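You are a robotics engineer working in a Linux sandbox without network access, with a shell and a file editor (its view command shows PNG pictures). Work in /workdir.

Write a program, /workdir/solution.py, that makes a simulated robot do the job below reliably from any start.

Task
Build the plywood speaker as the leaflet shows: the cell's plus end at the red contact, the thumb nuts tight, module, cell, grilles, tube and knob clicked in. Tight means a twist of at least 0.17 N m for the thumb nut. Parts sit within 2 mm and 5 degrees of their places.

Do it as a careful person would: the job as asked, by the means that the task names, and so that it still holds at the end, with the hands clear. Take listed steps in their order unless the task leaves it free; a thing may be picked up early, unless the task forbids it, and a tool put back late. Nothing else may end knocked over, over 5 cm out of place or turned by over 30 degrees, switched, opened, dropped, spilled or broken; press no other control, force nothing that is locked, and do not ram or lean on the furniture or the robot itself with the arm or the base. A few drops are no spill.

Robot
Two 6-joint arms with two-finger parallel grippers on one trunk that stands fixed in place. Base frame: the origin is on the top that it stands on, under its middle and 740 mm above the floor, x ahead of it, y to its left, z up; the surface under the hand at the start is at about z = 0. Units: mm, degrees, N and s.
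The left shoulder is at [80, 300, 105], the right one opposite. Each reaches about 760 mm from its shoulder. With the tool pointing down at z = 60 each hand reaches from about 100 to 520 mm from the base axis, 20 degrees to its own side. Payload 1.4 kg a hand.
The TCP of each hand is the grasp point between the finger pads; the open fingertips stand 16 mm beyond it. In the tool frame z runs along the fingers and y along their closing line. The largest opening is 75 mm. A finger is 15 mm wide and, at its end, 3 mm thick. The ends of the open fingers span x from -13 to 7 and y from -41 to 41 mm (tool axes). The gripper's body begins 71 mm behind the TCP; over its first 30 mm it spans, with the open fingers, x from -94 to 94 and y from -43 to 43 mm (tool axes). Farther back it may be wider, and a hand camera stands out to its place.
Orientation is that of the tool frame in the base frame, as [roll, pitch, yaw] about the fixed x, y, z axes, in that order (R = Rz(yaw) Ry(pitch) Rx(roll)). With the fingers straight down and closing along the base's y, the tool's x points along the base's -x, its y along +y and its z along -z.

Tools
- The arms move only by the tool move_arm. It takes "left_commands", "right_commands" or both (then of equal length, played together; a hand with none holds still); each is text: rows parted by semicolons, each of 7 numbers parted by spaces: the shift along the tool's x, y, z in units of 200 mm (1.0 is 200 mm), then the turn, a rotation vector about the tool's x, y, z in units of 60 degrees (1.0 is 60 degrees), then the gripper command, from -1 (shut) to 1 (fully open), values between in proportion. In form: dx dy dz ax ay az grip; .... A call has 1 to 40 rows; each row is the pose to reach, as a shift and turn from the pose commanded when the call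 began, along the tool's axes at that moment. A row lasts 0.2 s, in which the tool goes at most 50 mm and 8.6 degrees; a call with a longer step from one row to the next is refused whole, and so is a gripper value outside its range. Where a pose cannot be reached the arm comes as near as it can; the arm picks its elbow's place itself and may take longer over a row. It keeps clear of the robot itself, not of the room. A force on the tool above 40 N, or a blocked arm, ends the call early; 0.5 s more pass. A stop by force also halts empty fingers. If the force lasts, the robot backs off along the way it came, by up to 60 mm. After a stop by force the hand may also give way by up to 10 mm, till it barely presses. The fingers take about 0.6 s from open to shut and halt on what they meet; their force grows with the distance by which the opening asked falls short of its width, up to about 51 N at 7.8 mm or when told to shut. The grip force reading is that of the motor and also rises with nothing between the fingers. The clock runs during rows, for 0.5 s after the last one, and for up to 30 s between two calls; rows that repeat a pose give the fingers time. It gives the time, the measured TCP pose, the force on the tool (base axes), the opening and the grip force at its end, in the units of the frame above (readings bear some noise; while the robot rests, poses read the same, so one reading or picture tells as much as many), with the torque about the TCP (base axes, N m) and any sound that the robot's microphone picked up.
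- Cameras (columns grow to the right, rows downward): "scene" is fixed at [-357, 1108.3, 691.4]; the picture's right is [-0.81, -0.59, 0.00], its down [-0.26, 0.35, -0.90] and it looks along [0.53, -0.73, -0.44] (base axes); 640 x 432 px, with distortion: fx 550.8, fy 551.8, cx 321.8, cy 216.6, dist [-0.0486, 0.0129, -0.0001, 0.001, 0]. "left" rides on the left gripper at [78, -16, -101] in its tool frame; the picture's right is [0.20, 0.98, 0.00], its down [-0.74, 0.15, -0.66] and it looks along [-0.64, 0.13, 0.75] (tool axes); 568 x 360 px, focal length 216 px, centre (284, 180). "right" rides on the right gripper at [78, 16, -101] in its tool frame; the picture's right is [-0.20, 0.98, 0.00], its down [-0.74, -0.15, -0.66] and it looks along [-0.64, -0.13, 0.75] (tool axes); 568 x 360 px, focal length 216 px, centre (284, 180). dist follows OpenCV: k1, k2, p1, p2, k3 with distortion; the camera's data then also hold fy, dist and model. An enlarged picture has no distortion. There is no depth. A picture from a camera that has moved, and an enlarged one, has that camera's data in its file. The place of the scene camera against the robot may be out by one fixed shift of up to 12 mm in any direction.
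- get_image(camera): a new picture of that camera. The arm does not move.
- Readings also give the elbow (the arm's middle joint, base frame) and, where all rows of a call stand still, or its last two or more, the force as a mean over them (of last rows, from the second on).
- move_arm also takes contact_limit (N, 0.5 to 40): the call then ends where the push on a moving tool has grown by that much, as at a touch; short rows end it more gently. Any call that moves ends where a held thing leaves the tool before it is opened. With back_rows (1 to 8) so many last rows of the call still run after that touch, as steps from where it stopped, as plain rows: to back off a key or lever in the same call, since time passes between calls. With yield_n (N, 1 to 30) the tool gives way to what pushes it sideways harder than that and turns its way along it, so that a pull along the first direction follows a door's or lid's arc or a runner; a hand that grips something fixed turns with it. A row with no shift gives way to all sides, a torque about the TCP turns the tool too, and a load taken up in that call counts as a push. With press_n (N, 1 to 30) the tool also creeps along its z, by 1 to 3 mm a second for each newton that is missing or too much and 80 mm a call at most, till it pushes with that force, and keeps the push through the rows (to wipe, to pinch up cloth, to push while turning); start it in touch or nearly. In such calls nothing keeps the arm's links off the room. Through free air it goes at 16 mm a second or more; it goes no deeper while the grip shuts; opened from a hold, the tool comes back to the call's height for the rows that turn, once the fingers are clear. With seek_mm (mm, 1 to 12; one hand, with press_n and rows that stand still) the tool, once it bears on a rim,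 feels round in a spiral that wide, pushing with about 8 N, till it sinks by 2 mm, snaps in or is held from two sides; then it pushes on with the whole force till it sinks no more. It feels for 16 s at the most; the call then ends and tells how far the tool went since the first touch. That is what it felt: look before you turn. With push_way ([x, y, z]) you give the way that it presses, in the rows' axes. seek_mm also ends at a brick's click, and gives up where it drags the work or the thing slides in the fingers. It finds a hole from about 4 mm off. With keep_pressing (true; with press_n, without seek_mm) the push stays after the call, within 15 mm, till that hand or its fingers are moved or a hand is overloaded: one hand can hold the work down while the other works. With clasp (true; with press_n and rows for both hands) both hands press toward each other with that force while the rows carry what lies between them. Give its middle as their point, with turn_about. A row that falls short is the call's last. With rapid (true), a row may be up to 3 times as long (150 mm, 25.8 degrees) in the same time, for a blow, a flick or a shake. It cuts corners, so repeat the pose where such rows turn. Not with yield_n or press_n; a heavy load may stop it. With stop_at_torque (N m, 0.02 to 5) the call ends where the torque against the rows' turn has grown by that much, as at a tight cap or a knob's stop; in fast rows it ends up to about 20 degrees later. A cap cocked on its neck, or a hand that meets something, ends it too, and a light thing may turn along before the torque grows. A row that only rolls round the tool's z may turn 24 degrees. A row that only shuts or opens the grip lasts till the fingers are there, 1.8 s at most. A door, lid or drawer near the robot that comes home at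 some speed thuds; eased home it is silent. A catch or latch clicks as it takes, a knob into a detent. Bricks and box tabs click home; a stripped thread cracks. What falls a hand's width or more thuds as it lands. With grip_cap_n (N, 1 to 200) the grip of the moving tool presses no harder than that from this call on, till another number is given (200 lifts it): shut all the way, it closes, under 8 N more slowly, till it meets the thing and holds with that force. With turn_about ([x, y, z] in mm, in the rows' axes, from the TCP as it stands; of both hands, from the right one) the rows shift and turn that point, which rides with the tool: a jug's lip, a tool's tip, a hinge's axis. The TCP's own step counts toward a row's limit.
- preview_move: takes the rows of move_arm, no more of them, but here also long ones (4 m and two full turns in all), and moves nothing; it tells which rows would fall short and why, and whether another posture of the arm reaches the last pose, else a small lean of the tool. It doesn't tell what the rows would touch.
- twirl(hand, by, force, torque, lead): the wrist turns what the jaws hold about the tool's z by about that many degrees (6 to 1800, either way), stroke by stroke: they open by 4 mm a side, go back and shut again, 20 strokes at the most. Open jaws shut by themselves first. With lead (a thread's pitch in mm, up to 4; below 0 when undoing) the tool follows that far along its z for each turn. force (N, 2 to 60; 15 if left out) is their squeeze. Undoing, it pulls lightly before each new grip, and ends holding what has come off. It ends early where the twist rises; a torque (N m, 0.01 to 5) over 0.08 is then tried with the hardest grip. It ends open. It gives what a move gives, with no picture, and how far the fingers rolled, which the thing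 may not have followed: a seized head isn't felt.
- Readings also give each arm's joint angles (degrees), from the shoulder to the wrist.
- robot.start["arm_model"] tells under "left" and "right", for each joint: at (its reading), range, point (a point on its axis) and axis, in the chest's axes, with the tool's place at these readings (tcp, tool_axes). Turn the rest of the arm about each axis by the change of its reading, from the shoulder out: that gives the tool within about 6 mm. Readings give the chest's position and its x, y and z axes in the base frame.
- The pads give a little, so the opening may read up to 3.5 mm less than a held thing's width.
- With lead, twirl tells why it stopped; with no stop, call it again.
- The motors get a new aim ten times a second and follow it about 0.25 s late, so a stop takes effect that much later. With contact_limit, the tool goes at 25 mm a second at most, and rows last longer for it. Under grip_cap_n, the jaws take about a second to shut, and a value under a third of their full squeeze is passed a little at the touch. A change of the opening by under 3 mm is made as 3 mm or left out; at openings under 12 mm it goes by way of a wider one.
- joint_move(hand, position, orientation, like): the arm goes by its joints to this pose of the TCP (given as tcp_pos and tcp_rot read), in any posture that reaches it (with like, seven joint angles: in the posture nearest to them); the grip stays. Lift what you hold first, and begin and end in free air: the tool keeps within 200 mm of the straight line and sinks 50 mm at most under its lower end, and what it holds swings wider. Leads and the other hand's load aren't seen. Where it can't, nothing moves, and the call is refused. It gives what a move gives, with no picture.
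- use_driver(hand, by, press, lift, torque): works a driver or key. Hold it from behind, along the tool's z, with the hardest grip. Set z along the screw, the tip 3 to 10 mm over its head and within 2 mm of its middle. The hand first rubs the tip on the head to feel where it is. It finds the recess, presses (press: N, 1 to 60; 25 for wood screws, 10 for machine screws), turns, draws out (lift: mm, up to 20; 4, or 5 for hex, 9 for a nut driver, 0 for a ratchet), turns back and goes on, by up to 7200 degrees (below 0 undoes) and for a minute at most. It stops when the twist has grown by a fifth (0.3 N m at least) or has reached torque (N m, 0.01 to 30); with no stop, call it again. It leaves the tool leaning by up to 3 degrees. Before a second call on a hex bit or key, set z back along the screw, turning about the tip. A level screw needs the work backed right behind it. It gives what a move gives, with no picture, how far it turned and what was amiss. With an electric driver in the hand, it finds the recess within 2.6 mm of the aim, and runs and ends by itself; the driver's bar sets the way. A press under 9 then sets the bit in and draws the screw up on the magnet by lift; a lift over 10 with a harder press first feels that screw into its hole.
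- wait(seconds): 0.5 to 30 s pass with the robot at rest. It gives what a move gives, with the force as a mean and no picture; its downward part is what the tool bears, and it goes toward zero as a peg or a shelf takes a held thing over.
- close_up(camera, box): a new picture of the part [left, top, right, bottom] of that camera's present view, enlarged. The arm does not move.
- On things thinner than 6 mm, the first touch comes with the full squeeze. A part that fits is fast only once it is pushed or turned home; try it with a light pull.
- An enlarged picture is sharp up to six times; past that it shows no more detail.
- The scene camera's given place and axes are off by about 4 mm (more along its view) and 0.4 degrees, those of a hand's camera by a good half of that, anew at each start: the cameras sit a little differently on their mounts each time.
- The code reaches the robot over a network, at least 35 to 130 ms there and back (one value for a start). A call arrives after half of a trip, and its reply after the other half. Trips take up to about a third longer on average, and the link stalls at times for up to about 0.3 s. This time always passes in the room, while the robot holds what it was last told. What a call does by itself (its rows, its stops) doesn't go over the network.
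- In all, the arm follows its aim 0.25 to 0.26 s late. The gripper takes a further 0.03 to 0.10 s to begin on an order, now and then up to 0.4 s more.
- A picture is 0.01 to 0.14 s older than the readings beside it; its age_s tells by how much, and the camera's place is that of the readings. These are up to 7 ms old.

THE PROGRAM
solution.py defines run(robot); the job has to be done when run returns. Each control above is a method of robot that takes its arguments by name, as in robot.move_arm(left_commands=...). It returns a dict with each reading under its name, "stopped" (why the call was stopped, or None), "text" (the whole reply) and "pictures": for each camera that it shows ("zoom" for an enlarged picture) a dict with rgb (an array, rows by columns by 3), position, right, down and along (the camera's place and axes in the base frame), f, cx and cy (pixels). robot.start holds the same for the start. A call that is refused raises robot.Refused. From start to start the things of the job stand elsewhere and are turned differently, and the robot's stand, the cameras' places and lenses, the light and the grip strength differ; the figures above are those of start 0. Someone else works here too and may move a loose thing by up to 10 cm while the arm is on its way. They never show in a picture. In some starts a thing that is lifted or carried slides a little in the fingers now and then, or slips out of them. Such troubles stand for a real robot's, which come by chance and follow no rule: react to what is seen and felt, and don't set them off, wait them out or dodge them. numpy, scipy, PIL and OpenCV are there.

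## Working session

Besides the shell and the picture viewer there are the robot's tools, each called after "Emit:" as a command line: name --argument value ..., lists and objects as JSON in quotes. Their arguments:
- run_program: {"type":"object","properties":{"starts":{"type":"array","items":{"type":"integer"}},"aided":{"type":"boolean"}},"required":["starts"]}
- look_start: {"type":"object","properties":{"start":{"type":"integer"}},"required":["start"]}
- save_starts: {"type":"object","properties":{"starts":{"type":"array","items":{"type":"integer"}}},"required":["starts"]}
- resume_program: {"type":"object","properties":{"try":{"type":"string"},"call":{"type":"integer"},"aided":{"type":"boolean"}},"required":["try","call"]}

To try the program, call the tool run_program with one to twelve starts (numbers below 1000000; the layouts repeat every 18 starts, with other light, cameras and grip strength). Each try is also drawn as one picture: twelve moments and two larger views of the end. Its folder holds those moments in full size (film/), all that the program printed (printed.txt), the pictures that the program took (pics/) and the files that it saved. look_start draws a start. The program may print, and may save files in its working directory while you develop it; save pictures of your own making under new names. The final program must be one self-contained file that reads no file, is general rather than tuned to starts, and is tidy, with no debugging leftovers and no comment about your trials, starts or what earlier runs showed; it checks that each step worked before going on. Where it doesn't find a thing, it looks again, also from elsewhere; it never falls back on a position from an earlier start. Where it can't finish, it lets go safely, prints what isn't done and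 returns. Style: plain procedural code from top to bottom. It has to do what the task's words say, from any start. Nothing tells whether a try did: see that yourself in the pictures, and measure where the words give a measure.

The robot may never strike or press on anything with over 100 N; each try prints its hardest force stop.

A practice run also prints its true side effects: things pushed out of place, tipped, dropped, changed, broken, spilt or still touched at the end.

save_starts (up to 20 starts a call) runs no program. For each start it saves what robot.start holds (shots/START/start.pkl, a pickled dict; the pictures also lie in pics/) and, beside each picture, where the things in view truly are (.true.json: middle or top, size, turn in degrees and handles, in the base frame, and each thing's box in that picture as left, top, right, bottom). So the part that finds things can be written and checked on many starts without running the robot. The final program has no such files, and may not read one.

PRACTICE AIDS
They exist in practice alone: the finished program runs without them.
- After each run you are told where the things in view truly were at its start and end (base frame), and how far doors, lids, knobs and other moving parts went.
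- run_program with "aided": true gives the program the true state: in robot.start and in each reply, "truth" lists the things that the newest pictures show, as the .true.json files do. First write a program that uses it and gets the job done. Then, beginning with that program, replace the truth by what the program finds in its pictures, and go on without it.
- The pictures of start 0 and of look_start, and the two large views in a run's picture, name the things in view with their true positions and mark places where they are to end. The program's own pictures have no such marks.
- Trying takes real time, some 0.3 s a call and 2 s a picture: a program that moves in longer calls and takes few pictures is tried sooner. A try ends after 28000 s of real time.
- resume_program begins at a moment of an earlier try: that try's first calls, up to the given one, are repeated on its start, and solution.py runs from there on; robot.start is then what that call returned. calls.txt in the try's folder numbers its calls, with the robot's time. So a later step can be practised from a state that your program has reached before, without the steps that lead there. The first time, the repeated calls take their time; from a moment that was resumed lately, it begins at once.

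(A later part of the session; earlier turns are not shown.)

```bash
cd /workdir; cat src/s80_fit_in.py src/s78_search.py
```

```text
# ---------------------------------------------------------------- fitting a part into the cabinet

def job(kind, seat, entry, proud, foot, levers, tolerance=0.45, press=None):
    """A part's seat in the cabinet's frame, the heights over it at which the part first meets anything and at
    which it rests till it is pressed, the point that leads the way, how turns weigh against shifts, and for a
    part that clicks the height over its origin and the opening at which fingertips can press on it."""
    return SimpleNamespace(kind=kind, seat=seat, entry=entry, proud=proud, foot=np.array(foot, float), levers=levers,
                           tolerance=tolerance, clear=4.5 if kind == "panel" else 2.5, press=press, thing=None, clicks=0)


def list_jobs():
    """The parts in the leaflet's order."""
    jobs = [job("cell", pose(ry(90), (0, 22, -35)), 16, 6.5, (0, 0, 0), (0.1, 0.4, 0.3), 0.5, press=(9.1, 0)),
            job("module", shift(0, -24, -20.4), 5, 2, (0, -10, 0), (0.2, 0.3, 0.35), 0.4, press=(12, 7.5))]
    jobs += [job("partition", shift(x, 0, 0), 45.7, 0, (0, 0, -46), (0.6, 0.3, 0.5), 0.35) for x in (44, -44)]
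    jobs += [job("panel", shift(0, 0, 5), 15, 0, (0, 0, -5), (0.5, 0.8, 2.0), 0.6)]
    jobs += [job("nut", shift(123 * a, 40 * b, 20), 10, 5.5, (0, 0, -15), (0.3, 0.3, 0.02)) for a, b in CORNERS]
    jobs += [job("driver", shift(x, 0, 11), 28, 0, (0, 0, -20), (0.4, 0.4, 0.02), 0.8) for x in (84, -84)]
    jobs += [job("grille", shift(x, 0, 15), 6, 2, (0, 0, -10), (0.5, 0.5, 0.02), press=(0, 53)) for x in (84, -84)]
    return jobs + [job("knob", shift(0, -24, 23.3), 12, 2, (0, 0, -16), (0.3, 0.3, 0.02), press=(0, 0)),
                   job("tube", shift(0, 22, 12), 23, 2, (0, 0, -30), (0.3, 0.3, 0.02), press=(0, 21.5))]


def misfit(w, thing, seat, foot):
    """How far the thing's leading point is from where it is in the seat, in the cabinet's axes."""
    return apply(inv(w.marks["cabinet"].pose) @ pose_of(w, thing), foot) - apply(seat, foot)


def watch(w, thing, seat):
    """See the cabinet and the held thing together."""
    hand, cabinet = thing.frame, w.marks["cabinet"]
    seen = "cabinet" in look(w, hand)
    points = np.vstack([corners_of(thing, pose_of(w, thing)), corners_of(thing, cabinet.pose @ seat)])
    pic = zoom_on(w, hand, points, 14, 3.5)
    if not (track(w, pic, "cabinet") or seen or thing.kind == "panel"):
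        raise Gone(cabinet)
    measure_held(w, hand, pic)


def tool_for(w, thing, seat, height):
    """The tool's pose when the held thing is so high over its seat."""
    return w.marks["cabinet"].pose @ shift(z=height) @ seat @ inv(thing.pose)


def approach(w, thing, task, seat):
    """Bring the held thing over its seat; the panel, which hides the cabinet, comes in from the side."""
    hand, arm = thing.frame, w.arms[thing.frame]
    if thing.kind != "panel":
        reach(w, hand, raised(arm, joints_for(arm, tool_for(w, thing, seat, task.entry + 4)), 8))
        watch(w, thing, seat)
        return
    reach(w, hand, joints_for(arm, tool_for(w, thing, shift(y=55) @ seat, 34)))
    for aside, height in ((55, 32), (26, 28)):
        straight(w, hand, tool_for(w, thing, shift(y=aside) @ seat, height))
        if "cabinet" not in look(w, hand):
            raise Gone(w.marks["cabinet"])
        watch(w, thing, seat)
    straight(w, hand, tool_for(w, thing, seat, 25))


def line_up(w, thing, task, seat):
    """Hold the thing where a short swing of the shoulder takes it into its opening, correcting by sight."""
    hand, arm = thing.frame, w.arms[thing.frame]
    swing = np.eye(6)[1] * task.clear / jacobian(hand, arm.q)[2, 1]
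    foot = apply(thing.pose, task.foot)
    for n in range(5):
        goal = true_tool(arm, joints_for(arm, tool_for(w, thing, seat, task.entry)) + swing)
        if n and norm((apply(goal, foot) - apply(true_tool(arm), foot)) * [1, 1, 0.4]) < task.tolerance:
            return
        settle(w, hand, goal, task.tolerance, foot, task.levers)
        watch(w, thing, seat)


def led_by(arm, step):
    """A step of the joints with the lead that their friction asks for."""
    return step + np.clip(step / 0.3, -1, 1) * arm.drag.mean(0)


def sink(w, hand, T, force):
    """Lead the tool down to pose T, and lean on it with this force."""
    arm = w.arms[hand]
    step = joints_for(arm, T) - arm.q
    lead = led_by(arm, step) - step + pressing(arm, force)
    parts = np.linspace(0, 1, int(norm(T[:3, 3] - true_tool(arm)[:3, 3]) / 4) + 3)[1:]
    send(w, hand, [at_rest(arm, arm.q) + step * part + lead * min(2 * part, 1) for part in [*parts, 1]])


def shake(w, hand, size, force):
    """Bearing down lightly, move the tool a little to and fro, so that the thing finds its opening."""
    arm, aims = w.arms[hand], []
    middle, J = at_rest(arm, arm.q) + pressing(arm, force), jacobian(hand, arm.q)
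    for way in ([1, 0, 0, 0, 0, 0], [0, 1, 0, 0, 0, 0], [0.7, 0.7, 0, 0, 0, 0.4], [0.7, -0.7, 0, 0, 0, -0.4]):
        step = led_by(arm, np.linalg.solve(J, np.multiply(way, size)))
        aims += [middle + step * part for part in (0.8, 1, -0.8, -1)]
    send(w, hand, aims + [middle] * 2)


def push(w, hand, force):
    """Press straight down, the force rising smoothly."""
    arm = w.arms[hand]
    start, end = arm.aim, at_rest(arm, arm.q) + pressing(arm, force)
    return send(w, hand, [start + (end - start) * part for part in (0.25, 0.5, 0.75, 1, 1)])


def clicked(w, task):
    return task.press is not None and w.clicks > task.clicks


def lower_in(w, thing, task, seat):
    """Lead the lined-up thing down till it bears on its seat, shaking it where it catches."""
    hand, shakes = thing.frame, 0
    dip(w, hand, task.clear + 2.5)
    for _ in range(14):
        height = misfit(w, thing, seat, task.foot)[2]
        if height < task.proud + 0.5:
            break
        step = min(height + 1, 4 if height > task.entry - 7 else 14)
        sink(w, hand, tool_for(w, thing, seat, height - step), 1.5)
        reached = misfit(w, thing, seat, task.foot)[2]
        if reached > max(height - 0.5 * step, task.proud + 0.5):
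            if shakes == 2:
                break
            shakes += 1
            shake(w, hand, 0.2 + 0.5 * shakes, 3)
    relax(w, hand)
    if clicked(w, task):
        return True
    watch(w, thing, seat)
    return misfit(w, thing, seat, task.foot)[2] < task.proud + min(0.4 * (task.entry - task.proud), 4)


def cabinet_lift(w, thing):
    """How far the cabinet is seen to have come up with the held thing, from which it would hang."""
    cabinet, middle = w.marks["cabinet"], middle_of(w, thing)
    point, about = apply(inv(cabinet.pose), middle), np.eye(6)
    about[:3, 3:] = np.cross(point, np.radians(np.eye(3))).T
    pic = zoom_on(w, thing.frame, corners_of(thing, pose_of(w, thing)), 30)
    found = fit_thing(w, pic, cabinet, cabinet.pose, about @ np.diag(np.square([0.7, 0.7, 6, 1.5, 1.5, 0.5])) @ about.T)
    return (apply(found["pose"], point) - middle)[2] if found["share"] > 0.42 and found["count"] > 25 else 0.0


def held_fast(w, hand):
    """Try the held thing with a light pull; where it does not come, or brings the cabinet along, the hand goes back."""
    arm = w.arms[hand]
    if not arm.sure:
        resync(w, hand)
    before = true_tool(arm)
    straight(w, hand, shift(z=8) @ before)
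    risen = true_tool(arm)[2, 3] - before[2, 3]
    if risen > 3.5 and cabinet_lift(w, arm.held) < risen / 2:
        return False
    straight(w, hand, before)
    loosen(w, "cabinet", [2, 2, 0.3, 0.2, 0.2, 1.5])
    return True


def feel_depth(w, thing, task, seat):
    """A small thing that bears higher than it can lies further along the line of sight than it seems."""
    arm, excess = w.arms[thing.frame], misfit(w, thing, seat, task.foot)[2] - task.entry
    if thing.kind in ROUND and 1.5 < excess < 8:
        ray = thing.pose[:3, 3] - arm.mount[:3, 3]
        thing.pose = thing.anchor = shift(*ray * excess / -(true_tool(arm)[2, :3] @ ray)) @ thing.pose


def lead_in(w, thing, task, seat):
    """Lead the held thing into its seat; where it catches, draw it back and try a little to the side."""
    hand = thing.frame
    approach(w, thing, task, seat)
    for n, (x, y) in enumerate(((0, 0), (0, 0), (0.7, 0), (-0.7, 0), (0, 0.7), (0, -0.7))):
        line_up(w, thing, task, shift(x, y) @ seat)
        if lower_in(w, thing, task, seat):
            return
        feel_depth(w, thing, task, seat)
        if n and task.press and misfit(w, thing, seat, task.foot)[2] < task.proud + 4.5:
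            push_home(w, hand, task, 24)
        if clicked(w, task) or held_fast(w, hand):
            return
        straight(w, hand, tool_for(w, thing, seat, task.entry + task.clear + 2))
        watch(w, thing, seat)
    thing.shunned.append(w.arms[hand].q)
    if thing.kind in ROUND:
        put_aside(w, thing)
    raise Trouble(f"the {thing.kind} does not go into its place")


def push_home(w, hand, task, most=54):
    """Push harder and harder till the part clicks; one without a click only needs a light push."""
    for force in (6, 12, 18, 24, 30, 35, 39, 54) if task.press else (6, 12):
        if clicked(w, task) or force > most or push(w, hand, force):
            break
    push(w, hand, 2)


def sight_in_seat(w, hand, thing, doubt):
    """Measure a part that has been put in; it counts as gone only when looks from elsewhere miss it too."""
    if sight(w, hand, thing, doubt) or sight(w, hand, thing, 5):
        thing.misses = 0
        return
    thing.shunned.append(w.arms[hand].q)
    thing.misses += 1
    raise Gone(thing) if thing.misses > 2 else Trouble(f"the {thing.kind} is not seen in its place")


def hover_over(w, thing, poses, gap, hands=tuple(SIDE)):
    """Bring a hand over the best of these tool poses, given in the thing's frame, and see the thing from there."""
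    solids = obstacles(w, [thing])
    ways = [(*best_pose(w.arms[hand], solids, pose_of(w, thing) @ poses, gap, 3, thing.shunned), hand) for hand in hands]
    _, T, hand = min(ways, key=lambda way: way[0])
    if T is None:
        raise Trouble(f"no hand reaches the {thing.kind}")
    arm, relation = w.arms[hand], inv(pose_of(w, thing)) @ T
    arm.grip = max(gap, 38) / 37.5 - 1
    reach(w, hand, raised(arm, joints_for(arm, T), 32))
    sight_in_seat(w, hand, thing, 2.5)
    return hand, pose_of(w, thing) @ relation


def press_on(w, task):
    """Press a part that lies in its seat with the fingertips."""
    thing, (top, gap) = task.thing, task.press or (0, 0)
    T, along = pose_of(w, thing), heading(w.marks["cabinet"].pose[:3, 0])
    yaws = {"cell": (0, 90, 180, 270), "module": (0, 90, 180, 270), "partition": (0, 180)}.get(thing.kind, range(0, 360, 15))
    poses = [inv(T) @ tool(T[:3, 3] + [0, 0, top + 16], along + yaw) @ shift(-1.3) for yaw in yaws]
    hand, T = hover_over(w, thing, np.array(poses), gap)
    open_to(w, hand, gap)
    straight(w, hand, shift(z=3) @ T)
    settle(w, hand, shift(z=3) @ T, 0.6, (0, 0, 16), (0.3, 0.3, 0.1))
    dip(w, hand, 5)
    push_home(w, hand, task)
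    thing.shunned.append(w.arms[hand].q)
    rise(w, hand, 32)
    open_to(w, hand, max(gap, 38))
    sight(w, hand, thing, 2)


def close_cabinet(w):
    """With its panel on, the cabinet is known by another shape, and what lies inside is out of sight."""
    w.marks.pop("panel").done = True
    w.marks["cabinet"].kind = "speaker"
    w.things = [thing for thing in w.things if not thing.done]
# ---------------------------------------------------------------- looking for what is missing

def view_towards(w, point, tried):
    """A view of a point from the handiest posture that is unlike those tried, or None."""
    ways, solids = [], obstacles(w)
    for hand, arm in w.arms.items():
        ahead = shift(*-apply(arm.mount, [0, -95, 225]))
        poses = np.array([tool(point, yaw, tilt) @ ahead for yaw in range(0, 360, 20) for tilt in (-12, 0, 15, 30, 45)])
        ways.append((*best_pose(arm, solids, poses, 75, 0, [q for other, q in tried if other == hand]), hand))
    _, T, hand = min(ways, key=lambda way: way[0])
    if T is None:
        return None
    if w.arms[hand].held is None:
        w.arms[hand].grip = 1.0
    reach(w, hand, joints_for(w.arms[hand], T))
    tried.append((hand, w.arms[hand].q))
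    look(w, hand)
    return take_view(w, hand)


def search_spots(w, near):
    """Points to look at: round the given one first, then all over the table."""
    board = w.marks["board"].pose
    wide = sorted(apply(board, [(x, y, 0) for x in (-150, 0, 150) for y in (-400, -200, 0, 200, 400)]),
                  key=lambda spot: norm(spot[:2] - near[:2]))
    return [np.r_[near[:2] + offset, 11] for offset in ((0, 0), (70, 0), (-70, 0), (0, 80), (0, -80))] + wide


def may_lie_there(w, thing):
    """Whether a sighting stands clear of the table, the arms' feet and all else that is known to be there."""
    middle, lowest = middle_of(w, thing), corners_of(thing, pose_of(w, thing))[:, 2].min()
    on_foot = (np.abs(np.abs(middle[:2]) - shoulder("left")[:2]) < [37, 95]).all()
    return lowest > -5 and not on_foot and clearances(obstacles(w), shift(*middle)[None], np.zeros((1, 3)))[0] > 0


def find_small(w, kind, near):
    """Look for a thing of this kind till one is found that is not yet known."""
    tried = []
    for spot in search_spots(w, near):
        view = view_towards(w, spot, tried)
        sightings = find_in(w, view.pics[1:], kind, rests_of(kind)) if view else []
        sightings = [thing for thing in sightings if thing.merit > -0.2 and not overlaps(w, thing) and may_lie_there(w, thing)][:4]
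        if view and w.task and w.task.kind == kind and len(tried) < 3:
            sightings.append(new_thing(kind, "cabinet", shift(z=w.task.proud) @ w.task.seat))
        for thing in sightings:
            thing.home = near
            thing.merit = sight(w, view.hand, thing, 3)
            thing.merit *= sum(norm(middle_of(w, thing) - place) < 10 for place in w.mirages) < 3
        best = max(sightings, key=lambda thing: thing.merit, default=None)
        if best and best.merit > (0.66 if kind == "partition" else 0.5):
            w.things.append(best)
            return best
    w.mirages.clear()
    raise Trouble(f"a {kind} is not to be found")


def find_large(w, name):
    """Look for the cabinet or the panel after it has been moved."""
    thing, tried, views = w.marks[name], [], []
    for spot in search_spots(w, thing.pose[:3, 3])[:8]:
        loosen(w, name, [3, 3, 1, 0.5, 0.5, 2])
        views += filter(None, [view_towards(w, spot, tried)])
        if views and name in look(w, views[-1].hand):
            return
        if len(views) > 1:
            T = scan_large(w, [view.pics[0] for view in views], thing.kind)
            thing.pose = T if T[:3, 0] @ thing.pose[:3, 0] > 0 else T @ TURN_ROUND
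            loosen(w, name, [12, 12, 8, 3, 3, 5], forget=True)
            if name in look(w, views[-1].hand):
                replay(w, views)
                if turned_round(w, [pic for view in views for pic in view.pics[1:]], name) > 20:
                    turn_round(w, name)
                return
    raise Trouble(f"the {name} is not to be found")


def find_again(w, thing):
    """Find a thing that has been moved, has fallen or was never where it seemed to be."""
    for name, mark in w.marks.items():
        if mark is thing:
            find_large(w, name)
            return
    w.things = [other for other in w.things if other is not thing]
    place = middle_of(w, thing)
    w.mirages.append(place)
    found = find_small(w, thing.kind, place if thing.home is None else thing.home)
    if norm(middle_of(w, found) - place) < 10:
        found.shunned = thing.shunned
```

```bash
cd /workdir; ls runs/052_start139 | head -20; grep -n "TRACE\|trouble" runs/052_start139/log.txt | cut -c1-170 | head -40; echo; sed -n 1,60p dev/harness.py
```

```text
calls.txt
dbg
film
film.png
log.txt
pics
printed.txt
solution.py
state_09.pkl
state_10.pkl
state_11.pkl
state_12.pkl
state_13.pkl
state_14.pkl
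state_drop2.pkl
state_drop3.pkl
state_drop4.pkl
state_end.pkl
state_survey.pkl
views.pkl
311:[256] PRINT trouble: the panel does not go into its place
484:[393] PRINT trouble: the panel does not go into its place
488:[398] PRINT trouble: the cabinet is not where it was
622:[493] PRINT trouble: dropped
703:[561] PRINT trouble: dropped
809:[637] PRINT trouble: dropped
823:[644] PRINT trouble: out of reach
847:[663] PRINT trouble: the speaker is not where it was

# dev wrapper: logging, annotated pictures, checkpoints
import sys,os,traceback; sys.path.insert(0,'/workdir/dev')
os.environ['OMP_NUM_THREADS']='1'; os.environ['OPENBLAS_NUM_THREADS']='1'
import lib
from lib import *
LOG=open('log.txt','a',buffering=1); N=dict(call=0,pic=0,depth=0)
def log(*a): print('[%d]'%N['call']+' '*N['depth'],*a,file=LOG)
def f(v,n=1): return '('+' '.join(('%.'+str(n)+'f')%x for x in np.ravel(v))+')'
class Spy:
    def __init__(s,r): s.r=r; s.start=r.start; s.Refused=r.Refused
    def __getattr__(s,k):
        fn=getattr(s.r,k)
        def g(**kw):
            out=fn(**kw); N['call']+=1; t=out.get('text','')
            snd=[l for l in t.split('\n') if any(x in l.lower() for x in('click','thud','crack','sound','heard','short','could not','reach'))]
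            if out.get('stopped') or snd or k in('twirl',): log('   !',k,out.get('stopped'),snd, t if k=='twirl' and N.get('verbose') else '')
            return out
        return g
def spy(name,after):
    fn=getattr(lib,name)
    def g(*a,**kw):
        N['depth']+=1
        try: r=fn(*a,**kw)
        finally: N['depth']-=1
        after(r,*a,**kw); return r
    setattr(lib,name,g)
def keep(pic,items,tag):
    N['pic']+=1; os.makedirs('dbg',exist_ok=True); cv2.imwrite('dbg/%03d_%s.jpg'%(N['pic'],tag),draw(pic,items),[1,88]); return N['pic']
def fit_log(r,w,pic,thing,T,spread):
    if not w.surveyed or N.get('quiet'): return
    n=keep(pic,[(SHAPES[thing.kind],r['T'],blockers(w,pic,SHAPES[thing.kind],r['T'],thing))],thing.kind)
    if thing.kind in SMALL_KINDS:
        names={id(s):k for k,s in SHAPES.items()}; arm=w.arms[pic['hand']]
        pickle.dump(dict(pic={k:v for k,v in pic.items() if k not in('tones','distances','colours','rgb','fingers')},jpg=cv2.imencode('.jpg',pic['rgb'],[1,97])[1],gap=arm.gap,T=r['T'],guess=inv(pic['camera'])@T,spread=spread,kind=thing.kind,frame=thing.frame,seat=thing.seat,board=w.marks['board'].pose,cabinet=pose_of(w,w.marks['cabinet']),tool=true_tool(arm),blockers=[(names.get(id(b[0]),'fingers'),b[1],b[2]) for b in blockers(w,pic,SHAPES[thing.kind],r['T'],thing)]),open('dbg/%03d.pkl'%n,'wb'))
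    if not N.get('nofit'): log('fit#%d'%n,thing.kind,'z%.1f'%(pic['f']/216),'e%.2f c%.2f n%d s%.1f'%(r['share'],r['colour'],r['count'],r['strain']),'d',f(r['pose'][:3,3]-T[:3,3]),f(T[:3,:3]@to_vector(inv(T)@r['pose'])[3:]))
spy('fit_thing',fit_log)
_find=lib.find_in
def quiet_find(*a):
    N['quiet']=1; r=_find(*a); N['quiet']=0; return r
lib.find_in=quiet_find
_br=lib.best_rest
def quiet_rest(w,p,t,T):
    N['quiet']=1; r=_br(w,p,t,T); N['quiet']=0; log('best_rest tilt %.0f -> %.0f'%(angle_between(T[:3,2],[0,0,1]),angle_between(r[:3,2],[0,0,1]))); return r
lib.best_rest=quiet_rest
def tl(w,h): T=true_tool(w.arms[h]); return f(T[:3,3])
spy('settle',lambda r,w,h,T,tol,*a:log('settle',r,'tol',tol,f(true_tool(w.arms[h])[:3,3]-T[:3,3]),f(T[:3,:3]@to_vector(inv(T)@true_tool(w.arms[h]))[3:])))
spy('travel',lambda r,w,h,q:log('travel',h,tl(w,h),'q',f(w.arms[h].q,0),'miss',f(w.arms[h].q-q)) if w.surveyed else 0)
spy('open_to',lambda r,w,h,g,**k:log('open_to %.0f gap %.1f force %.0f'%(g,w.arms[h].gap,w.reading[h+'_finger_force'])))
spy('dip',lambda r,w,h,d:log('dip',d,tl(w,h),f(w.reading[h+'_ft_force'])))
spy('plan_move',lambda p,w,t,g,l:log('PLAN',t.kind,f(pose_of(w,t)[:3,3],0),p.hand,'cost %.1f'%p.cost,'lean %.0f'%angle_between(p.tool[:3,2],[0,0,-1]),'stop',None if p.stops is None else f(p.stops[0][:3,3],0),'t=%.0f'%w.reading['t']))
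spy('measure_held',lambda r,w,h,pic=None:log('held',f(w.arms[h].held.pose[:3,3]),'z',f(w.arms[h].held.pose[:3,2],3),'gap %.1f'%w.arms[h].gap))
def things(w):
    for t in w.things: T=pose_of(w,t); log(t.kind,f(T[:3,3]),'yaw %.1f tilt %.1f merit %.1f'%(heading(T[:3,0]),angle_between(T[:3,2],[0,0,1]),t.merit))
def save(w,tag):
    r=w.robot; w.robot=None; pickle.dump((w,dict(N,jobs=len(JOBS))),open(f'state_{tag}.pkl','wb')); w.robot=r; log('SAVED',tag,'call',N['call'],'t',w.reading['t'])
def load(robot,path):
    w,n=pickle.load(open(path,'rb')); w.robot=Spy(robot); w.__dict__.setdefault('hunches',[]); N['call']=n['call']; [a.__dict__.setdefault('bearing',False) for a in w.arms.values()]; [t.__dict__.setdefault(k,None) for t in w.things for k in ('seat','home')]; del JOBS[:len(JOBS)-n.get('jobs',15)]; return w

def rel(w,thing,seat):
    T=inv(w.marks['cabinet'].pose)@pose_of(w,thing); return f(T[:3,3]-seat[:3,3],2)+f(seat[:3,:3]@to_vector(inv(seat)@T)[3:])
```

```bash
cd /workdir; sed -n 170,312p runs/052_start139/log.txt | grep -v "settle\|fit#.*panel" | cut -c1-150 | head -110
```

```text
[153]  held (0.2 19.8 13.4) z (-0.036 0.010 -0.999) gap 63.5
[153] watch (0.35 0.06 21.40)(0.0 0.1 -0.1)
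[157]  fit#81 board z1.0 e0.77 c0.81 n61 s0.4 d (0.2 0.0 0.2) (-0.0 0.1 0.0)
[158]  held (0.2 19.8 13.4) z (-0.036 0.010 -0.999) gap 63.5
[158] watch (0.04 0.08 19.48)(0.3 -0.6 0.0)
[159]  fit#84 cabinet z1.2 e0.00 c1.00 n0 s0.0 d (0.0 -0.0 0.0) (0.0 0.0 0.0)
[159] LIFT panel 0.0 free
[160]  dip 7.0 (165.1 26.3 103.6) (-1.4 3.3 2.7)
[161]  sink (1.5) (164.8 26.4 103.8) F (0.8 -3.6 5.4) clicks 1
[162]  shake (0.7 3.0) (164.7 26.5 103.7) F (0.5 0.8 1.9) clicks 1
[163]  sink (1.5) (164.7 26.6 103.2) F (0.1 -0.1 7.3) clicks 1
[164]  shake (1.2 3.0) (164.7 26.5 103.7) F (0.2 0.8 2.0) clicks 1
[165]  sink (1.5) (164.6 26.5 103.3) F (0.7 -0.8 8.4) clicks 1
[167]   fit#85 board z1.0 e0.79 c0.78 n58 s0.4 d (0.1 0.0 0.0) (-0.0 0.1 0.0)
[168]   held (0.2 19.9 13.4) z (-0.036 0.012 -0.999) gap 63.5
[168]  watch (-0.13 0.02 15.27)(0.1 -0.1 0.1)
[168] lower_in False
[170]   fit#88 cabinet z1.2 e0.00 c1.00 n0 s0.0 d (0.0 -0.0 -0.0) (0.0 0.0 -0.0)
[170]  LIFT panel 0.0 real
[170] held_fast False (164.9 25.7 112.0)
[172]  fit#89 board z1.0 e0.77 c0.82 n60 s0.5 d (0.1 0.0 0.1) (-0.1 0.1 0.1)
[173]  held (0.2 19.8 13.4) z (-0.036 0.011 -0.999) gap 63.5
[173] watch (-0.13 0.03 22.61)(0.1 -0.0 0.1)
[176]  fit#92 board z1.0 e0.78 c0.81 n59 s0.8 d (0.3 -0.0 0.4) (-0.1 -0.0 0.1)
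[177]  held (0.2 19.8 13.4) z (-0.037 0.012 -0.999) gap 63.5
[177] watch (-0.30 -0.21 19.50)(-0.0 -0.4 0.1)
[178]  fit#95 cabinet z1.2 e0.00 c1.00 n0 s0.0 d (0.0 -0.0 -0.0) (-0.0 0.0 0.0)
[178] LIFT panel 0.0 free
[179]  dip 7.0 (164.7 25.6 104.1) (-1.7 3.3 2.2)
[180]  sink (1.5) (164.4 25.8 104.1) F (0.4 -2.7 2.9) clicks 1
[181]  shake (0.7 3.0) (164.2 25.7 104.0) F (-0.6 0.9 1.1) clicks 1
[182]  sink (1.5) (164.6 25.9 103.6) F (0.2 -0.3 7.4) clicks 1
[183]  shake (1.2 3.0) (164.4 25.7 103.9) F (0.3 -0.2 1.4) clicks 1
[184]  sink (1.5) (164.5 25.9 103.6) F (-0.2 -1.2 8.6) clicks 1
[186]   fit#96 board z1.0 e0.77 c0.79 n58 s0.4 d (0.1 0.0 0.1) (0.0 0.1 -0.0)
[187]   held (0.2 19.8 13.5) z (-0.040 0.013 -0.999) gap 63.5
[187]  watch (0.61 -0.30 15.36)(0.1 -0.1 -0.0)
[187] lower_in False
[189]   fit#99 cabinet z1.2 e0.00 c1.00 n0 s0.0 d (0.0 0.0 -0.0) (0.0 0.0 0.0)
[189]  LIFT panel 0.0 real
[189] held_fast False (164.5 25.7 111.8)
[191]  fit#100 board z1.0 e0.78 c0.80 n60 s0.4 d (0.1 0.0 0.1) (-0.0 0.1 0.0)
[192]  held (0.2 19.9 13.5) z (-0.041 0.013 -0.999) gap 63.5
[192] watch (-1.00 -0.63 21.30)(-0.1 0.3 0.0)
[196]  fit#103 board z1.0 e0.77 c0.77 n61 s0.5 d (0.2 0.0 0.2) (-0.1 0.1 0.1)
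[197]  held (0.2 19.8 13.5) z (-0.040 0.012 -0.999) gap 63.5
[197] watch (0.29 -0.12 19.27)(0.3 -0.7 -0.0)
[198]  fit#106 cabinet z1.2 e0.00 c1.00 n0 s0.0 d (0.0 0.0 0.0) (-0.0 0.0 0.0)
[198] LIFT panel 0.0 free
[199]  dip 7.0 (164.7 27.2 103.6) (-2.6 3.8 1.9)
[200]  sink (1.5) (164.5 27.0 103.6) F (-0.2 -2.0 6.1) clicks 1
[201]  shake (0.7 3.0) (164.3 26.5 104.0) F (0.1 0.7 1.8) clicks 1
[202]  sink (1.5) (164.6 26.8 103.9) F (0.5 -3.1 6.7) clicks 1
[203]  shake (1.2 3.0) (164.8 26.4 104.0) F (-0.3 0.3 1.3) clicks 1
[204]  sink (1.5) (164.7 26.4 103.8) F (0.8 -2.0 6.8) clicks 1
[206]   fit#107 board z1.0 e0.78 c0.76 n58 s0.4 d (0.2 0.0 0.2) (-0.0 0.1 0.0)
[207]   held (0.2 19.8 13.6) z (-0.037 0.013 -0.999) gap 63.5
[207]  watch (0.10 -0.08 15.36)(0.1 -0.2 -0.1)
[207] lower_in False
[209]   fit#110 cabinet z1.2 e0.00 c1.00 n0 s0.0 d (0.0 0.0 -0.0) (-0.0 0.0 0.0)
[209]  LIFT panel 0.0 real
[209] held_fast False (164.8 26.0 112.3)
[211]  fit#111 board z1.0 e0.76 c0.81 n61 s0.4 d (0.1 0.0 0.1) (-0.0 0.1 0.0)
[212]  held (0.2 19.8 13.6) z (-0.037 0.012 -0.999) gap 63.5
[212] watch (0.11 0.01 23.25)(0.1 -0.1 -0.1)
[217]  fit#114 board z1.0 e0.76 c0.77 n60 s0.4 d (0.1 0.0 0.1) (0.1 0.1 -0.0)
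[218]  held (0.2 19.8 13.6) z (-0.037 0.013 -0.999) gap 63.5
[218] watch (0.00 -0.40 19.44)(0.3 -0.5 -0.1)
[219]  fit#117 cabinet z1.2 e0.00 c1.00 n0 s0.0 d (0.0 0.0 0.0) (-0.0 0.0 -0.0)
[219] LIFT panel 0.0 free
[220]  dip 7.0 (165.1 26.4 104.1) (-1.7 3.7 0.4)
[221]  sink (1.5) (164.8 26.2 103.9) F (1.0 -2.6 5.0) clicks 1
[222]  shake (0.7 3.0) (164.9 26.2 103.9) F (0.3 0.7 2.6) clicks 1
[223]  sink (1.5) (164.7 26.2 103.7) F (1.2 -2.1 8.0) clicks 1
[224]  shake (1.2 3.0) (164.9 26.1 104.0) F (0.8 2.1 0.9) clicks 1
[225]  sink (1.5) (164.9 26.1 103.7) F (-0.2 -0.4 5.3) clicks 1
[227]   fit#118 board z1.0 e0.79 c0.76 n59 s0.6 d (0.2 0.0 0.3) (-0.1 0.0 0.1)
[228]   held (0.2 19.8 13.6) z (-0.036 0.014 -0.999) gap 63.5
[228]  watch (0.17 0.26 15.22)(0.1 -0.2 -0.1)
[228] lower_in False
[230]   fit#121 cabinet z1.2 e0.00 c1.00 n0 s0.0 d (-0.0 -0.0 -0.0) (-0.0 -0.0 0.0)
[230]  LIFT panel 0.0 real
[230] held_fast False (165.0 25.9 111.8)
[232]  fit#122 board z1.0 e0.76 c0.82 n61 s0.5 d (0.2 0.0 0.1) (-0.1 0.1 0.0)
[233]  held (0.2 19.8 13.7) z (-0.037 0.012 -0.999) gap 63.5
[233] watch (0.30 0.49 22.71)(0.2 -0.1 -0.1)
[240]  fit#125 board z1.0 e0.76 c0.81 n60 s0.4 d (0.1 0.0 0.1) (-0.0 0.1 0.0)
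[241]  held (0.2 19.9 13.7) z (-0.037 0.014 -0.999) gap 63.5
[241] watch (0.51 0.25 19.73)(0.0 -0.6 -0.0)
[242]  fit#127 cabinet z1.2 e0.00 c1.00 n0 s0.0 d (0.0 0.0 0.0) (0.0 0.0 -0.0)
[242] LIFT panel 0.0 free
[243]  dip 7.0 (164.4 25.8 104.2) (-1.2 2.1 1.1)
[244]  sink (1.5) (164.7 26.3 104.1) F (1.6 -4.1 4.1) clicks 1
[245]  shake (0.7 3.0) (164.6 26.3 104.0) F (-0.2 0.6 0.7) clicks 1
[246]  sink (1.5) (164.5 26.3 103.6) F (0.5 -1.0 8.1) clicks 1
[247]  shake (1.2 3.0) (164.6 26.1 104.0) F (-0.7 1.8 0.8) clicks 1
[248]  sink (1.5) (164.5 26.1 103.6) F (-0.4 -0.8 8.7) clicks 1
[250]   fit#128 board z1.0 e0.77 c0.75 n58 s0.4 d (0.2 0.0 0.2) (0.0 0.1 0.0)
[251]   held (0.2 19.9 13.8) z (-0.042 0.015 -0.999) gap 63.5
[251]  watch (0.18 0.05 15.20)(0.0 -0.1 -0.0)
[251] lower_in False
[253]   fit#130 cabinet z1.2 e0.00 c1.00 n0 s0.0 d (0.0 -0.0 0.0) (-0.0 -0.0 -0.0)
[253]  LIFT panel 0.0 real
[253] held_fast False (164.7 26.0 112.6)
[255]  fit#131 board z1.0 e0.77 c0.82 n60 s0.5 d (0.3 0.0 0.3) (-0.0 0.0 0.0)
[256]  held (0.2 19.8 13.7) z (-0.042 0.015 -0.999) gap 63.5
[256] watch (-0.70 -0.22 20.45)(-0.1 0.2 -0.1)
[256] PRINT trouble: the panel does not go into its place
[259] travel left (219.4 27.6 123.2) q (63 16 86 75 90 -30) miss (0.0 0.3 -0.3 0.4 0.3 0.2)
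```

```bash
cd /workdir; sed -n 484,560p runs/052_start139/log.txt | grep -v "settle\|fit#.*panel" | cut -c1-150 | head -70
```

```text
[393] PRINT trouble: the panel does not go into its place
[396] travel left (219.8 27.4 123.4) q (62 16 86 75 89 -30) miss (-0.2 0.0 -0.0 0.2 -0.1 0.1)
[398] fit#195 cabinet z1.0 e0.42 c0.43 n76 s2.8 d (1.2 -1.3 1.0) (-0.3 0.4 -0.3)
[398] fit#196 board z1.0 e0.69 c1.00 n63 s1.1 d (0.0 0.0 -0.2) (0.2 0.3 -0.1)
[398] PRINT trouble: the cabinet is not where it was
[401]  travel left (171.0 53.1 140.4) q (65 -4 104 64 91 3) miss (-0.1 -0.2 -0.2 0.3 -0.0 -0.1)
[402]  fit#197 cabinet z1.0 e0.79 c0.96 n139 s1.7 d (6.8 2.3 0.2) (0.1 -0.2 -0.4)
[402]  fit#198 board z1.0 e0.79 c0.83 n179 s2.3 d (-1.6 1.9 -0.1) (0.1 -0.1 -0.1)
[406]  fit#199 cabinet z1.0 e0.80 c0.93 n139 s0.2 d (0.1 0.0 0.0) (-0.1 -0.1 -0.0)
[406]  fit#200 board z1.0 e0.78 c0.82 n178 s1.2 d (-0.5 0.6 0.7) (-0.1 0.0 -0.0)
[406] FOUND cabinet (192.9 26.3 70.6) -89.8
[407] travel left (226.5 26.6 122.1) q (62 17 85 75 89 -31) miss (0.0 0.5 -0.2 0.1 -0.1 -0.2)
[409] fit#201 cabinet z1.0 e0.94 c1.00 n168 s0.9 d (-0.4 0.1 0.3) (0.1 0.4 0.0)
[409] fit#202 board z1.0 e0.68 c1.00 n61 s0.7 d (0.2 0.0 0.1) (0.0 0.2 -0.0)
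[410]  fit#203 cabinet z1.0 e0.94 c1.00 n168 s0.5 d (0.0 0.1 0.0) (-0.0 0.2 -0.0)
[410]  fit#204 board z1.0 e0.67 c1.00 n61 s0.7 d (0.3 0.0 0.2) (0.0 0.2 -0.0)
[411]  fit#205 cabinet z1.1 e0.93 c1.00 n167 s0.3 d (0.0 0.1 -0.0) (-0.0 0.1 0.0)
[411]  held (0.3 19.9 14.0) z (-0.051 0.018 -0.999) gap 63.5
[411] watch (0.15 56.33 30.13)(-0.1 0.6 0.1)
[413] fit#207 cabinet z1.0 e0.88 c1.00 n101 s0.4 d (0.1 -0.1 -0.2) (0.1 -0.1 0.0)
[413] fit#208 board z1.0 e0.71 c1.00 n64 s0.7 d (0.3 0.0 0.3) (-0.1 0.1 0.1)
[414]  fit#209 cabinet z1.0 e0.86 c1.00 n96 s1.4 d (0.3 0.3 0.5) (-0.3 0.0 0.3)
[414]  fit#210 board z1.0 e0.70 c0.99 n62 s0.6 d (0.2 0.0 0.2) (-0.1 0.1 0.1)
[415]  fit#211 cabinet z1.3 e0.85 c1.00 n96 s1.3 d (0.2 0.3 0.5) (-0.3 0.1 0.2)
[415]  held (0.4 19.7 13.7) z (-0.046 0.018 -0.999) gap 63.5
[415] watch (-0.45 27.28 27.14)(-0.1 -0.2 -0.2)
[420]  fit#213 board z1.0 e0.78 c0.80 n81 s3.5 d (1.1 0.5 0.0) (0.4 0.0 1.0)
[421]  held (0.3 19.7 13.7) z (-0.045 0.016 -0.999) gap 63.5
[421] watch (0.64 -0.43 19.11)(0.4 -0.7 -0.0)
[423]  fit#215 board z1.0 e0.76 c0.83 n79 s0.5 d (0.0 -0.0 0.2) (-0.1 0.1 -0.0)
[424]  held (0.3 19.7 13.5) z (-0.046 0.017 -0.999) gap 63.5
[424] watch (0.46 0.05 19.48)(0.5 -0.6 -0.0)
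[425]  fit#217 cabinet z1.2 e0.00 c1.00 n0 s0.0 d (0.0 0.0 0.0) (-0.0 -0.0 0.0)
[425] LIFT panel 0.0 free
[426]  dip 7.0 (172.7 26.5 101.5) (-0.6 1.5 -0.5)
[427]  sink (1.5) (171.9 27.2 93.8) F (-0.2 -3.1 -0.5) clicks 1
[428]  sink (1.5) (172.1 27.1 89.2) F (-0.4 -2.2 4.1) clicks 1
[430]   fit#218 board z1.0 e0.76 c0.70 n72 s2.0 d (0.5 -0.2 0.5) (-0.4 0.2 -0.4)
[431]   held (0.3 19.7 13.5) z (-0.039 0.019 -0.999) gap 63.5
[431]  watch (-0.24 -0.98 0.17)(-0.3 -0.2 -0.1)
[431] lower_in True
[432] push (6.0) (171.5 26.9 88.9) F (-0.5 0.1 3.3) clicks 1
[433] push (12.0) (171.1 26.7 88.5) F (-0.3 -0.9 12.1) clicks 1
[434] push (2.0) (171.5 26.8 89.2) F (-0.3 -0.5 1.8) clicks 1
[436] open_to 75 gap 75.1 force 0
[437] PRINT in its place: panel
[437] SAVED 11 call 437 t 554.3
[437] ===== nut t=554 wall 2029
[437] PLAN nut (168 -144 26) left cost 4.5 lean 0 stop None t=554
[438] travel left (167.1 -143.9 62.4) q (82 44 57 77 90 -91) miss (0.1 -0.5 0.4 -0.1 0.2 -0.1)
[439] fit#220 speaker z1.0 e0.88 c1.00 n177 s1.4 d (-0.2 -0.4 -0.4) (0.2 0.4 -0.3)
[439] fit#221 board z1.0 e0.65 c0.97 n66 s1.1 d (0.5 -0.3 -0.1) (-0.0 -0.3 0.0)
[440] fit#222 nut z3.6 e0.70 c0.92 n92 s1.2 d (0.1 0.0 0.8) (0.7 4.3 0.0)
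[440] fit#223 nut z3.6 e0.70 c0.92 n92 s0.6 d (-0.3 -0.1 0.1) (0.1 0.0 -0.0)
[443] fit#224 speaker z1.0 e0.84 c1.00 n122 s1.0 d (-0.4 -0.1 0.1) (0.0 0.2 -0.2)
[443] fit#225 board z1.0 e0.62 c0.86 n59 s0.7 d (0.2 -0.3 0.1) (-0.1 -0.2 0.0)
[444] fit#226 nut z3.6 e0.77 c0.92 n101 s0.5 d (0.1 0.1 0.7) (-0.1 -0.6 -0.0)
[444] fit#227 nut z3.6 e0.76 c0.92 n100 s0.8 d (-0.5 -0.1 0.1) (-0.0 -0.2 -0.0)
[446] open_to 0 gap 20.6 force 52
[448]  fit#228 nut z3.6 e0.82 c0.99 n74 s0.7 d (-0.3 0.2 0.1) (-0.0 0.0 -0.0)
[448] held (-0.1 -0.3 5.9) z (-0.002 -0.000 -1.000) gap 20.6
[448] NO TOSS
[449] travel left (151.7 148.8 121.0) q (56 -12 115 74 90 4) miss (0.1 -0.6 -0.2 0.0 -0.0 0.3)
[450]  fit#229 speaker z1.0 e0.75 c1.00 n224 s3.3 d (-1.5 -0.1 0.5) (-0.8 -0.7 -0.2)
[450]  fit#230 board z1.0 e0.74 c0.82 n351 s1.5 d (-0.8 -0.4 0.3) (0.2 -0.0 -0.3)
[451]  fit#231 speaker z3.5 e0.82 c1.00 n153 s2.1 d (0.1 -0.0 0.7) (-0.6 -0.4 -0.1)
[451]   fit#232 nut z3.5 e0.67 c0.95 n61 s1.4 d (-0.2 -0.2 0.2) (-0.0 -0.1 0.0)
[451]   fit#233 nut z3.5 e0.66 c0.95 n59 s2.0 d (-0.2 -0.2 4.1) (0.1 0.0 0.0)
```

```bash
cd /workdir; sed -n 95,171p runs/052_start139/log.txt | grep -v "settle\|fit#.*panel" | cut -c1-150 | head -70;  sed -n 310,335p runs/052_start139/log.txt | grep -v "settle\|fit#.*panel" | cut -c1-150
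```

```text
[102]  watch (-0.07 -0.17 1.97)(0.2 -0.7 -0.1)
[102] lower_in True
[103] push (6.0) (204.4 25.6 47.8) F (0.7 0.5 4.3) clicks 0
[104]     ! move_arm None ['heard: snap'] 
[104] push (12.0) (203.5 25.5 47.3) F (0.6 0.9 9.1) clicks 1
[105] push (2.0) (204.4 25.6 47.9) F (-1.0 -0.1 2.1) clicks 1
[107] open_to 31 gap 31.0 force 0
[109] fit#44 cabinet z1.0 e0.90 c0.98 n261 s1.0 d (-0.3 -0.5 -0.6) (0.0 0.0 -0.1)
[109] fit#46 board z1.0 e0.74 c0.19 n69 s0.7 d (0.2 -0.0 0.3) (-0.1 -0.0 0.1)
[110] fit#47 cabinet z3.0 e0.86 c1.00 n136 s0.4 d (0.1 -0.0 -0.1) (-0.0 0.1 -0.1)
[110] fit#48 cell z3.0 e0.81 c1.00 n142 s0.3 d (0.2 0.1 0.2) (-0.7 -0.0 -0.6)
[110] fit#49 cell z3.0 e0.80 c1.00 n139 s1.4 d (-0.2 -0.0 0.0) (-0.8 -0.0 -0.3)
[110] FINAL cell (0.02 -0.20 1.87)(-0.0 -0.8 -0.3)
[110] PRINT in its place: cell
[110] SAVED 10 call 110 t 152.9
[110] ===== panel t=153 wall 1267
[110] PLAN panel (356 22 26) left cost 1.0 lean 1 stop None t=153
[111] travel left (336.2 20.5 61.7) q (49 34 74 70 89 -43) miss (0.1 -0.2 -0.0 -0.1 -0.0 -0.2)
[112] fit#50 cabinet z1.0 e0.51 c0.82 n90 s6.7 d (2.2 -2.2 -2.6) (-0.8 -1.5 1.3)
[112] fit#52 board z1.0 e0.91 c1.00 n48 s0.4 d (0.1 -0.0 0.1) (-0.1 -0.1 0.1)
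[116] fit#53 cabinet z1.0 e0.50 c1.00 n62 s5.2 d (3.8 0.2 -0.1) (-0.1 -0.8 -0.2)
[116] fit#55 board z1.0 e0.88 c1.00 n45 s0.5 d (0.1 -0.0 0.1) (-0.1 -0.0 0.1)
[120] open_to 0 gap 63.8 force 51
[122] held (0.2 19.9 13.0) z (-0.016 0.008 -1.000) gap 63.8
[123] travel left (219.6 25.8 121.2) q (63 17 85 76 89 -29) miss (0.1 0.3 -0.0 -0.2 -0.3 0.1)
[125] fit#57 cabinet z1.0 e0.43 c0.47 n75 s4.8 d (3.3 -2.0 2.1) (-0.2 -0.3 -0.0)
[125] fit#58 board z1.0 e0.69 c1.00 n61 s2.3 d (-0.6 -0.0 -1.1) (0.1 0.7 -0.1)
[126]  fit#59 cabinet z1.0 e0.41 c0.47 n72 s3.1 d (1.3 -0.4 2.0) (0.1 -0.1 -0.2)
[126]  fit#60 board z1.0 e0.68 c1.00 n61 s0.9 d (0.1 0.0 -0.0) (0.1 0.3 -0.0)
[127]  fit#61 cabinet z1.1 e0.40 c0.43 n70 s3.3 d (1.3 -0.1 2.2) (0.1 -0.1 -0.2)
[127]  held (0.3 19.8 13.2) z (-0.026 0.009 -1.000) gap 63.8
[127] watch (-1.40 52.34 30.39)(-0.3 0.8 0.1)
[129] fit#63 cabinet z1.0 e0.47 c0.42 n48 s2.2 d (1.5 -0.8 0.3) (-0.1 -0.2 0.2)
[129] fit#64 board z1.0 e0.72 c0.96 n62 s0.8 d (0.0 0.0 -0.1) (-0.1 0.2 0.1)
[130]  fit#65 cabinet z1.0 e0.45 c0.42 n47 s1.2 d (0.5 -0.2 0.4) (0.0 -0.2 0.2)
[130]  fit#66 board z1.0 e0.72 c0.96 n62 s0.6 d (0.1 0.0 0.1) (-0.0 0.2 0.0)
[131]  fit#67 cabinet z1.3 e0.43 c0.42 n44 s2.0 d (0.4 -0.1 0.5) (-0.2 -0.5 0.1)
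[131]  held (0.4 19.6 12.8) z (-0.025 0.011 -1.000) gap 63.8
[131] watch (0.94 25.70 27.22)(-0.3 0.0 0.0)
[134]  fit#69 board z1.0 e0.77 c0.82 n59 s0.5 d (0.3 -0.0 0.3) (-0.1 0.0 0.1)
[135]  held (0.1 19.8 13.2) z (-0.026 0.008 -1.000) gap 63.8
[135] watch (0.78 0.17 19.29)(0.3 -0.8 0.2)
[137]  fit#71 board z1.0 e0.75 c0.83 n58 s0.5 d (0.1 0.0 0.1) (-0.1 0.1 0.1)
[138]  held (0.1 19.8 13.2) z (-0.027 0.009 -1.000) gap 63.8
[138] watch (0.57 0.21 19.28)(0.2 -0.6 -0.0)
[139]  fit#73 cabinet z1.2 e0.00 c1.00 n0 s0.0 d (0.0 0.0 0.0) (0.0 -0.0 -0.0)
[139] LIFT panel 0.0 free
[140]  dip 7.0 (165.3 25.5 103.9) (-1.1 3.0 2.4)
[141]  sink (1.5) (165.1 25.6 104.2) F (1.4 -2.7 4.4) clicks 1
[142]  shake (0.7 3.0) (164.9 25.4 103.9) F (-0.4 2.3 0.1) clicks 1
[143]  sink (1.5) (164.8 25.6 103.5) F (-0.1 -0.1 8.3) clicks 1
[144]  shake (1.2 3.0) (165.0 25.4 103.8) F (-0.9 1.6 1.5) clicks 1
[145]  sink (1.5) (164.9 25.5 103.4) F (-0.2 1.8 6.8) clicks 1
[147]   fit#74 board z1.0 e0.79 c0.76 n59 s0.4 d (0.2 0.0 0.2) (-0.0 0.1 0.0)
[148]   held (0.1 19.8 13.3) z (-0.035 0.011 -0.999) gap 63.5
[148]  watch (0.85 0.11 15.48)(0.1 -0.2 -0.1)
[148] lower_in False
[150]   fit#77 cabinet z1.2 e0.00 c1.00 n0 s0.0 d (-0.0 0.0 0.0) (-0.0 -0.0 -0.0)
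[150]  LIFT panel 0.0 real
[150] held_fast False (165.3 24.4 112.6)
[152]  fit#78 board z1.0 e0.77 c0.80 n60 s0.5 d (0.2 0.0 0.2) (-0.1 0.1 0.1)
[256] watch (-0.70 -0.22 20.45)(-0.1 0.2 -0.1)
[256] PRINT trouble: the panel does not go into its place
[259] travel left (219.4 27.6 123.2) q (63 16 86 75 90 -30) miss (0.0 0.3 -0.3 0.4 0.3 0.2)
[261] fit#133 cabinet z1.0 e0.43 c0.44 n76 s4.2 d (2.2 -2.7 1.1) (-0.4 0.1 -0.0)
[261] fit#134 board z1.0 e0.69 c1.00 n62 s1.9 d (-0.4 -0.0 -0.8) (0.1 0.6 -0.1)
[262]  fit#135 cabinet z1.0 e0.43 c0.44 n76 s2.9 d (1.1 -1.2 1.4) (-0.2 0.3 -0.1)
[262]  fit#136 board z1.0 e0.70 c1.00 n63 s1.0 d (0.1 0.0 -0.1) (0.1 0.3 -0.1)
[263]  fit#137 cabinet z1.1 e0.41 c0.44 n72 s2.0 d (0.7 -0.7 0.8) (-0.1 0.4 -0.1)
[263]  held (0.3 19.8 13.8) z (-0.047 0.017 -0.999) gap 63.5
[263] watch (-2.79 53.14 30.05)(0.1 0.9 0.1)
[265] fit#139 cabinet z1.0 e0.44 c0.42 n50 s1.9 d (1.3 0.1 0.1) (0.0 -0.3 0.2)
[265] fit#140 board z1.0 e0.70 c0.98 n62 s0.7 d (0.1 0.0 0.0) (-0.1 0.2 0.1)
[266]  fit#141 cabinet z1.0 e0.46 c0.42 n51 s2.3 d (0.7 -0.6 1.1) (-0.2 -0.2 0.3)
[266]  fit#142 board z1.0 e0.72 c0.97 n65 s0.6 d (0.1 0.0 0.1) (-0.0 0.2 0.0)
[267]  fit#143 cabinet z1.3 e0.47 c0.42 n51 s2.9 d (0.5 -0.7 1.5) (-0.2 -0.5 0.3)
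[267]  held (0.4 19.6 13.5) z (-0.045 0.018 -0.999) gap 63.5
[267] watch (-0.55 26.20 28.02)(0.1 -0.0 0.0)
[270]  fit#145 board z1.0 e0.77 c0.77 n60 s0.5 d (0.3 0.0 0.4) (0.0 0.0 -0.0)
[271]  held (0.2 19.8 13.8) z (-0.043 0.014 -0.999) gap 63.5
[271] watch (0.65 -0.04 18.67)(0.2 -0.8 0.1)
[276]  fit#147 board z1.0 e0.78 c0.79 n62 s0.4 d (0.2 0.0 0.2) (-0.0 0.0 0.0)
```

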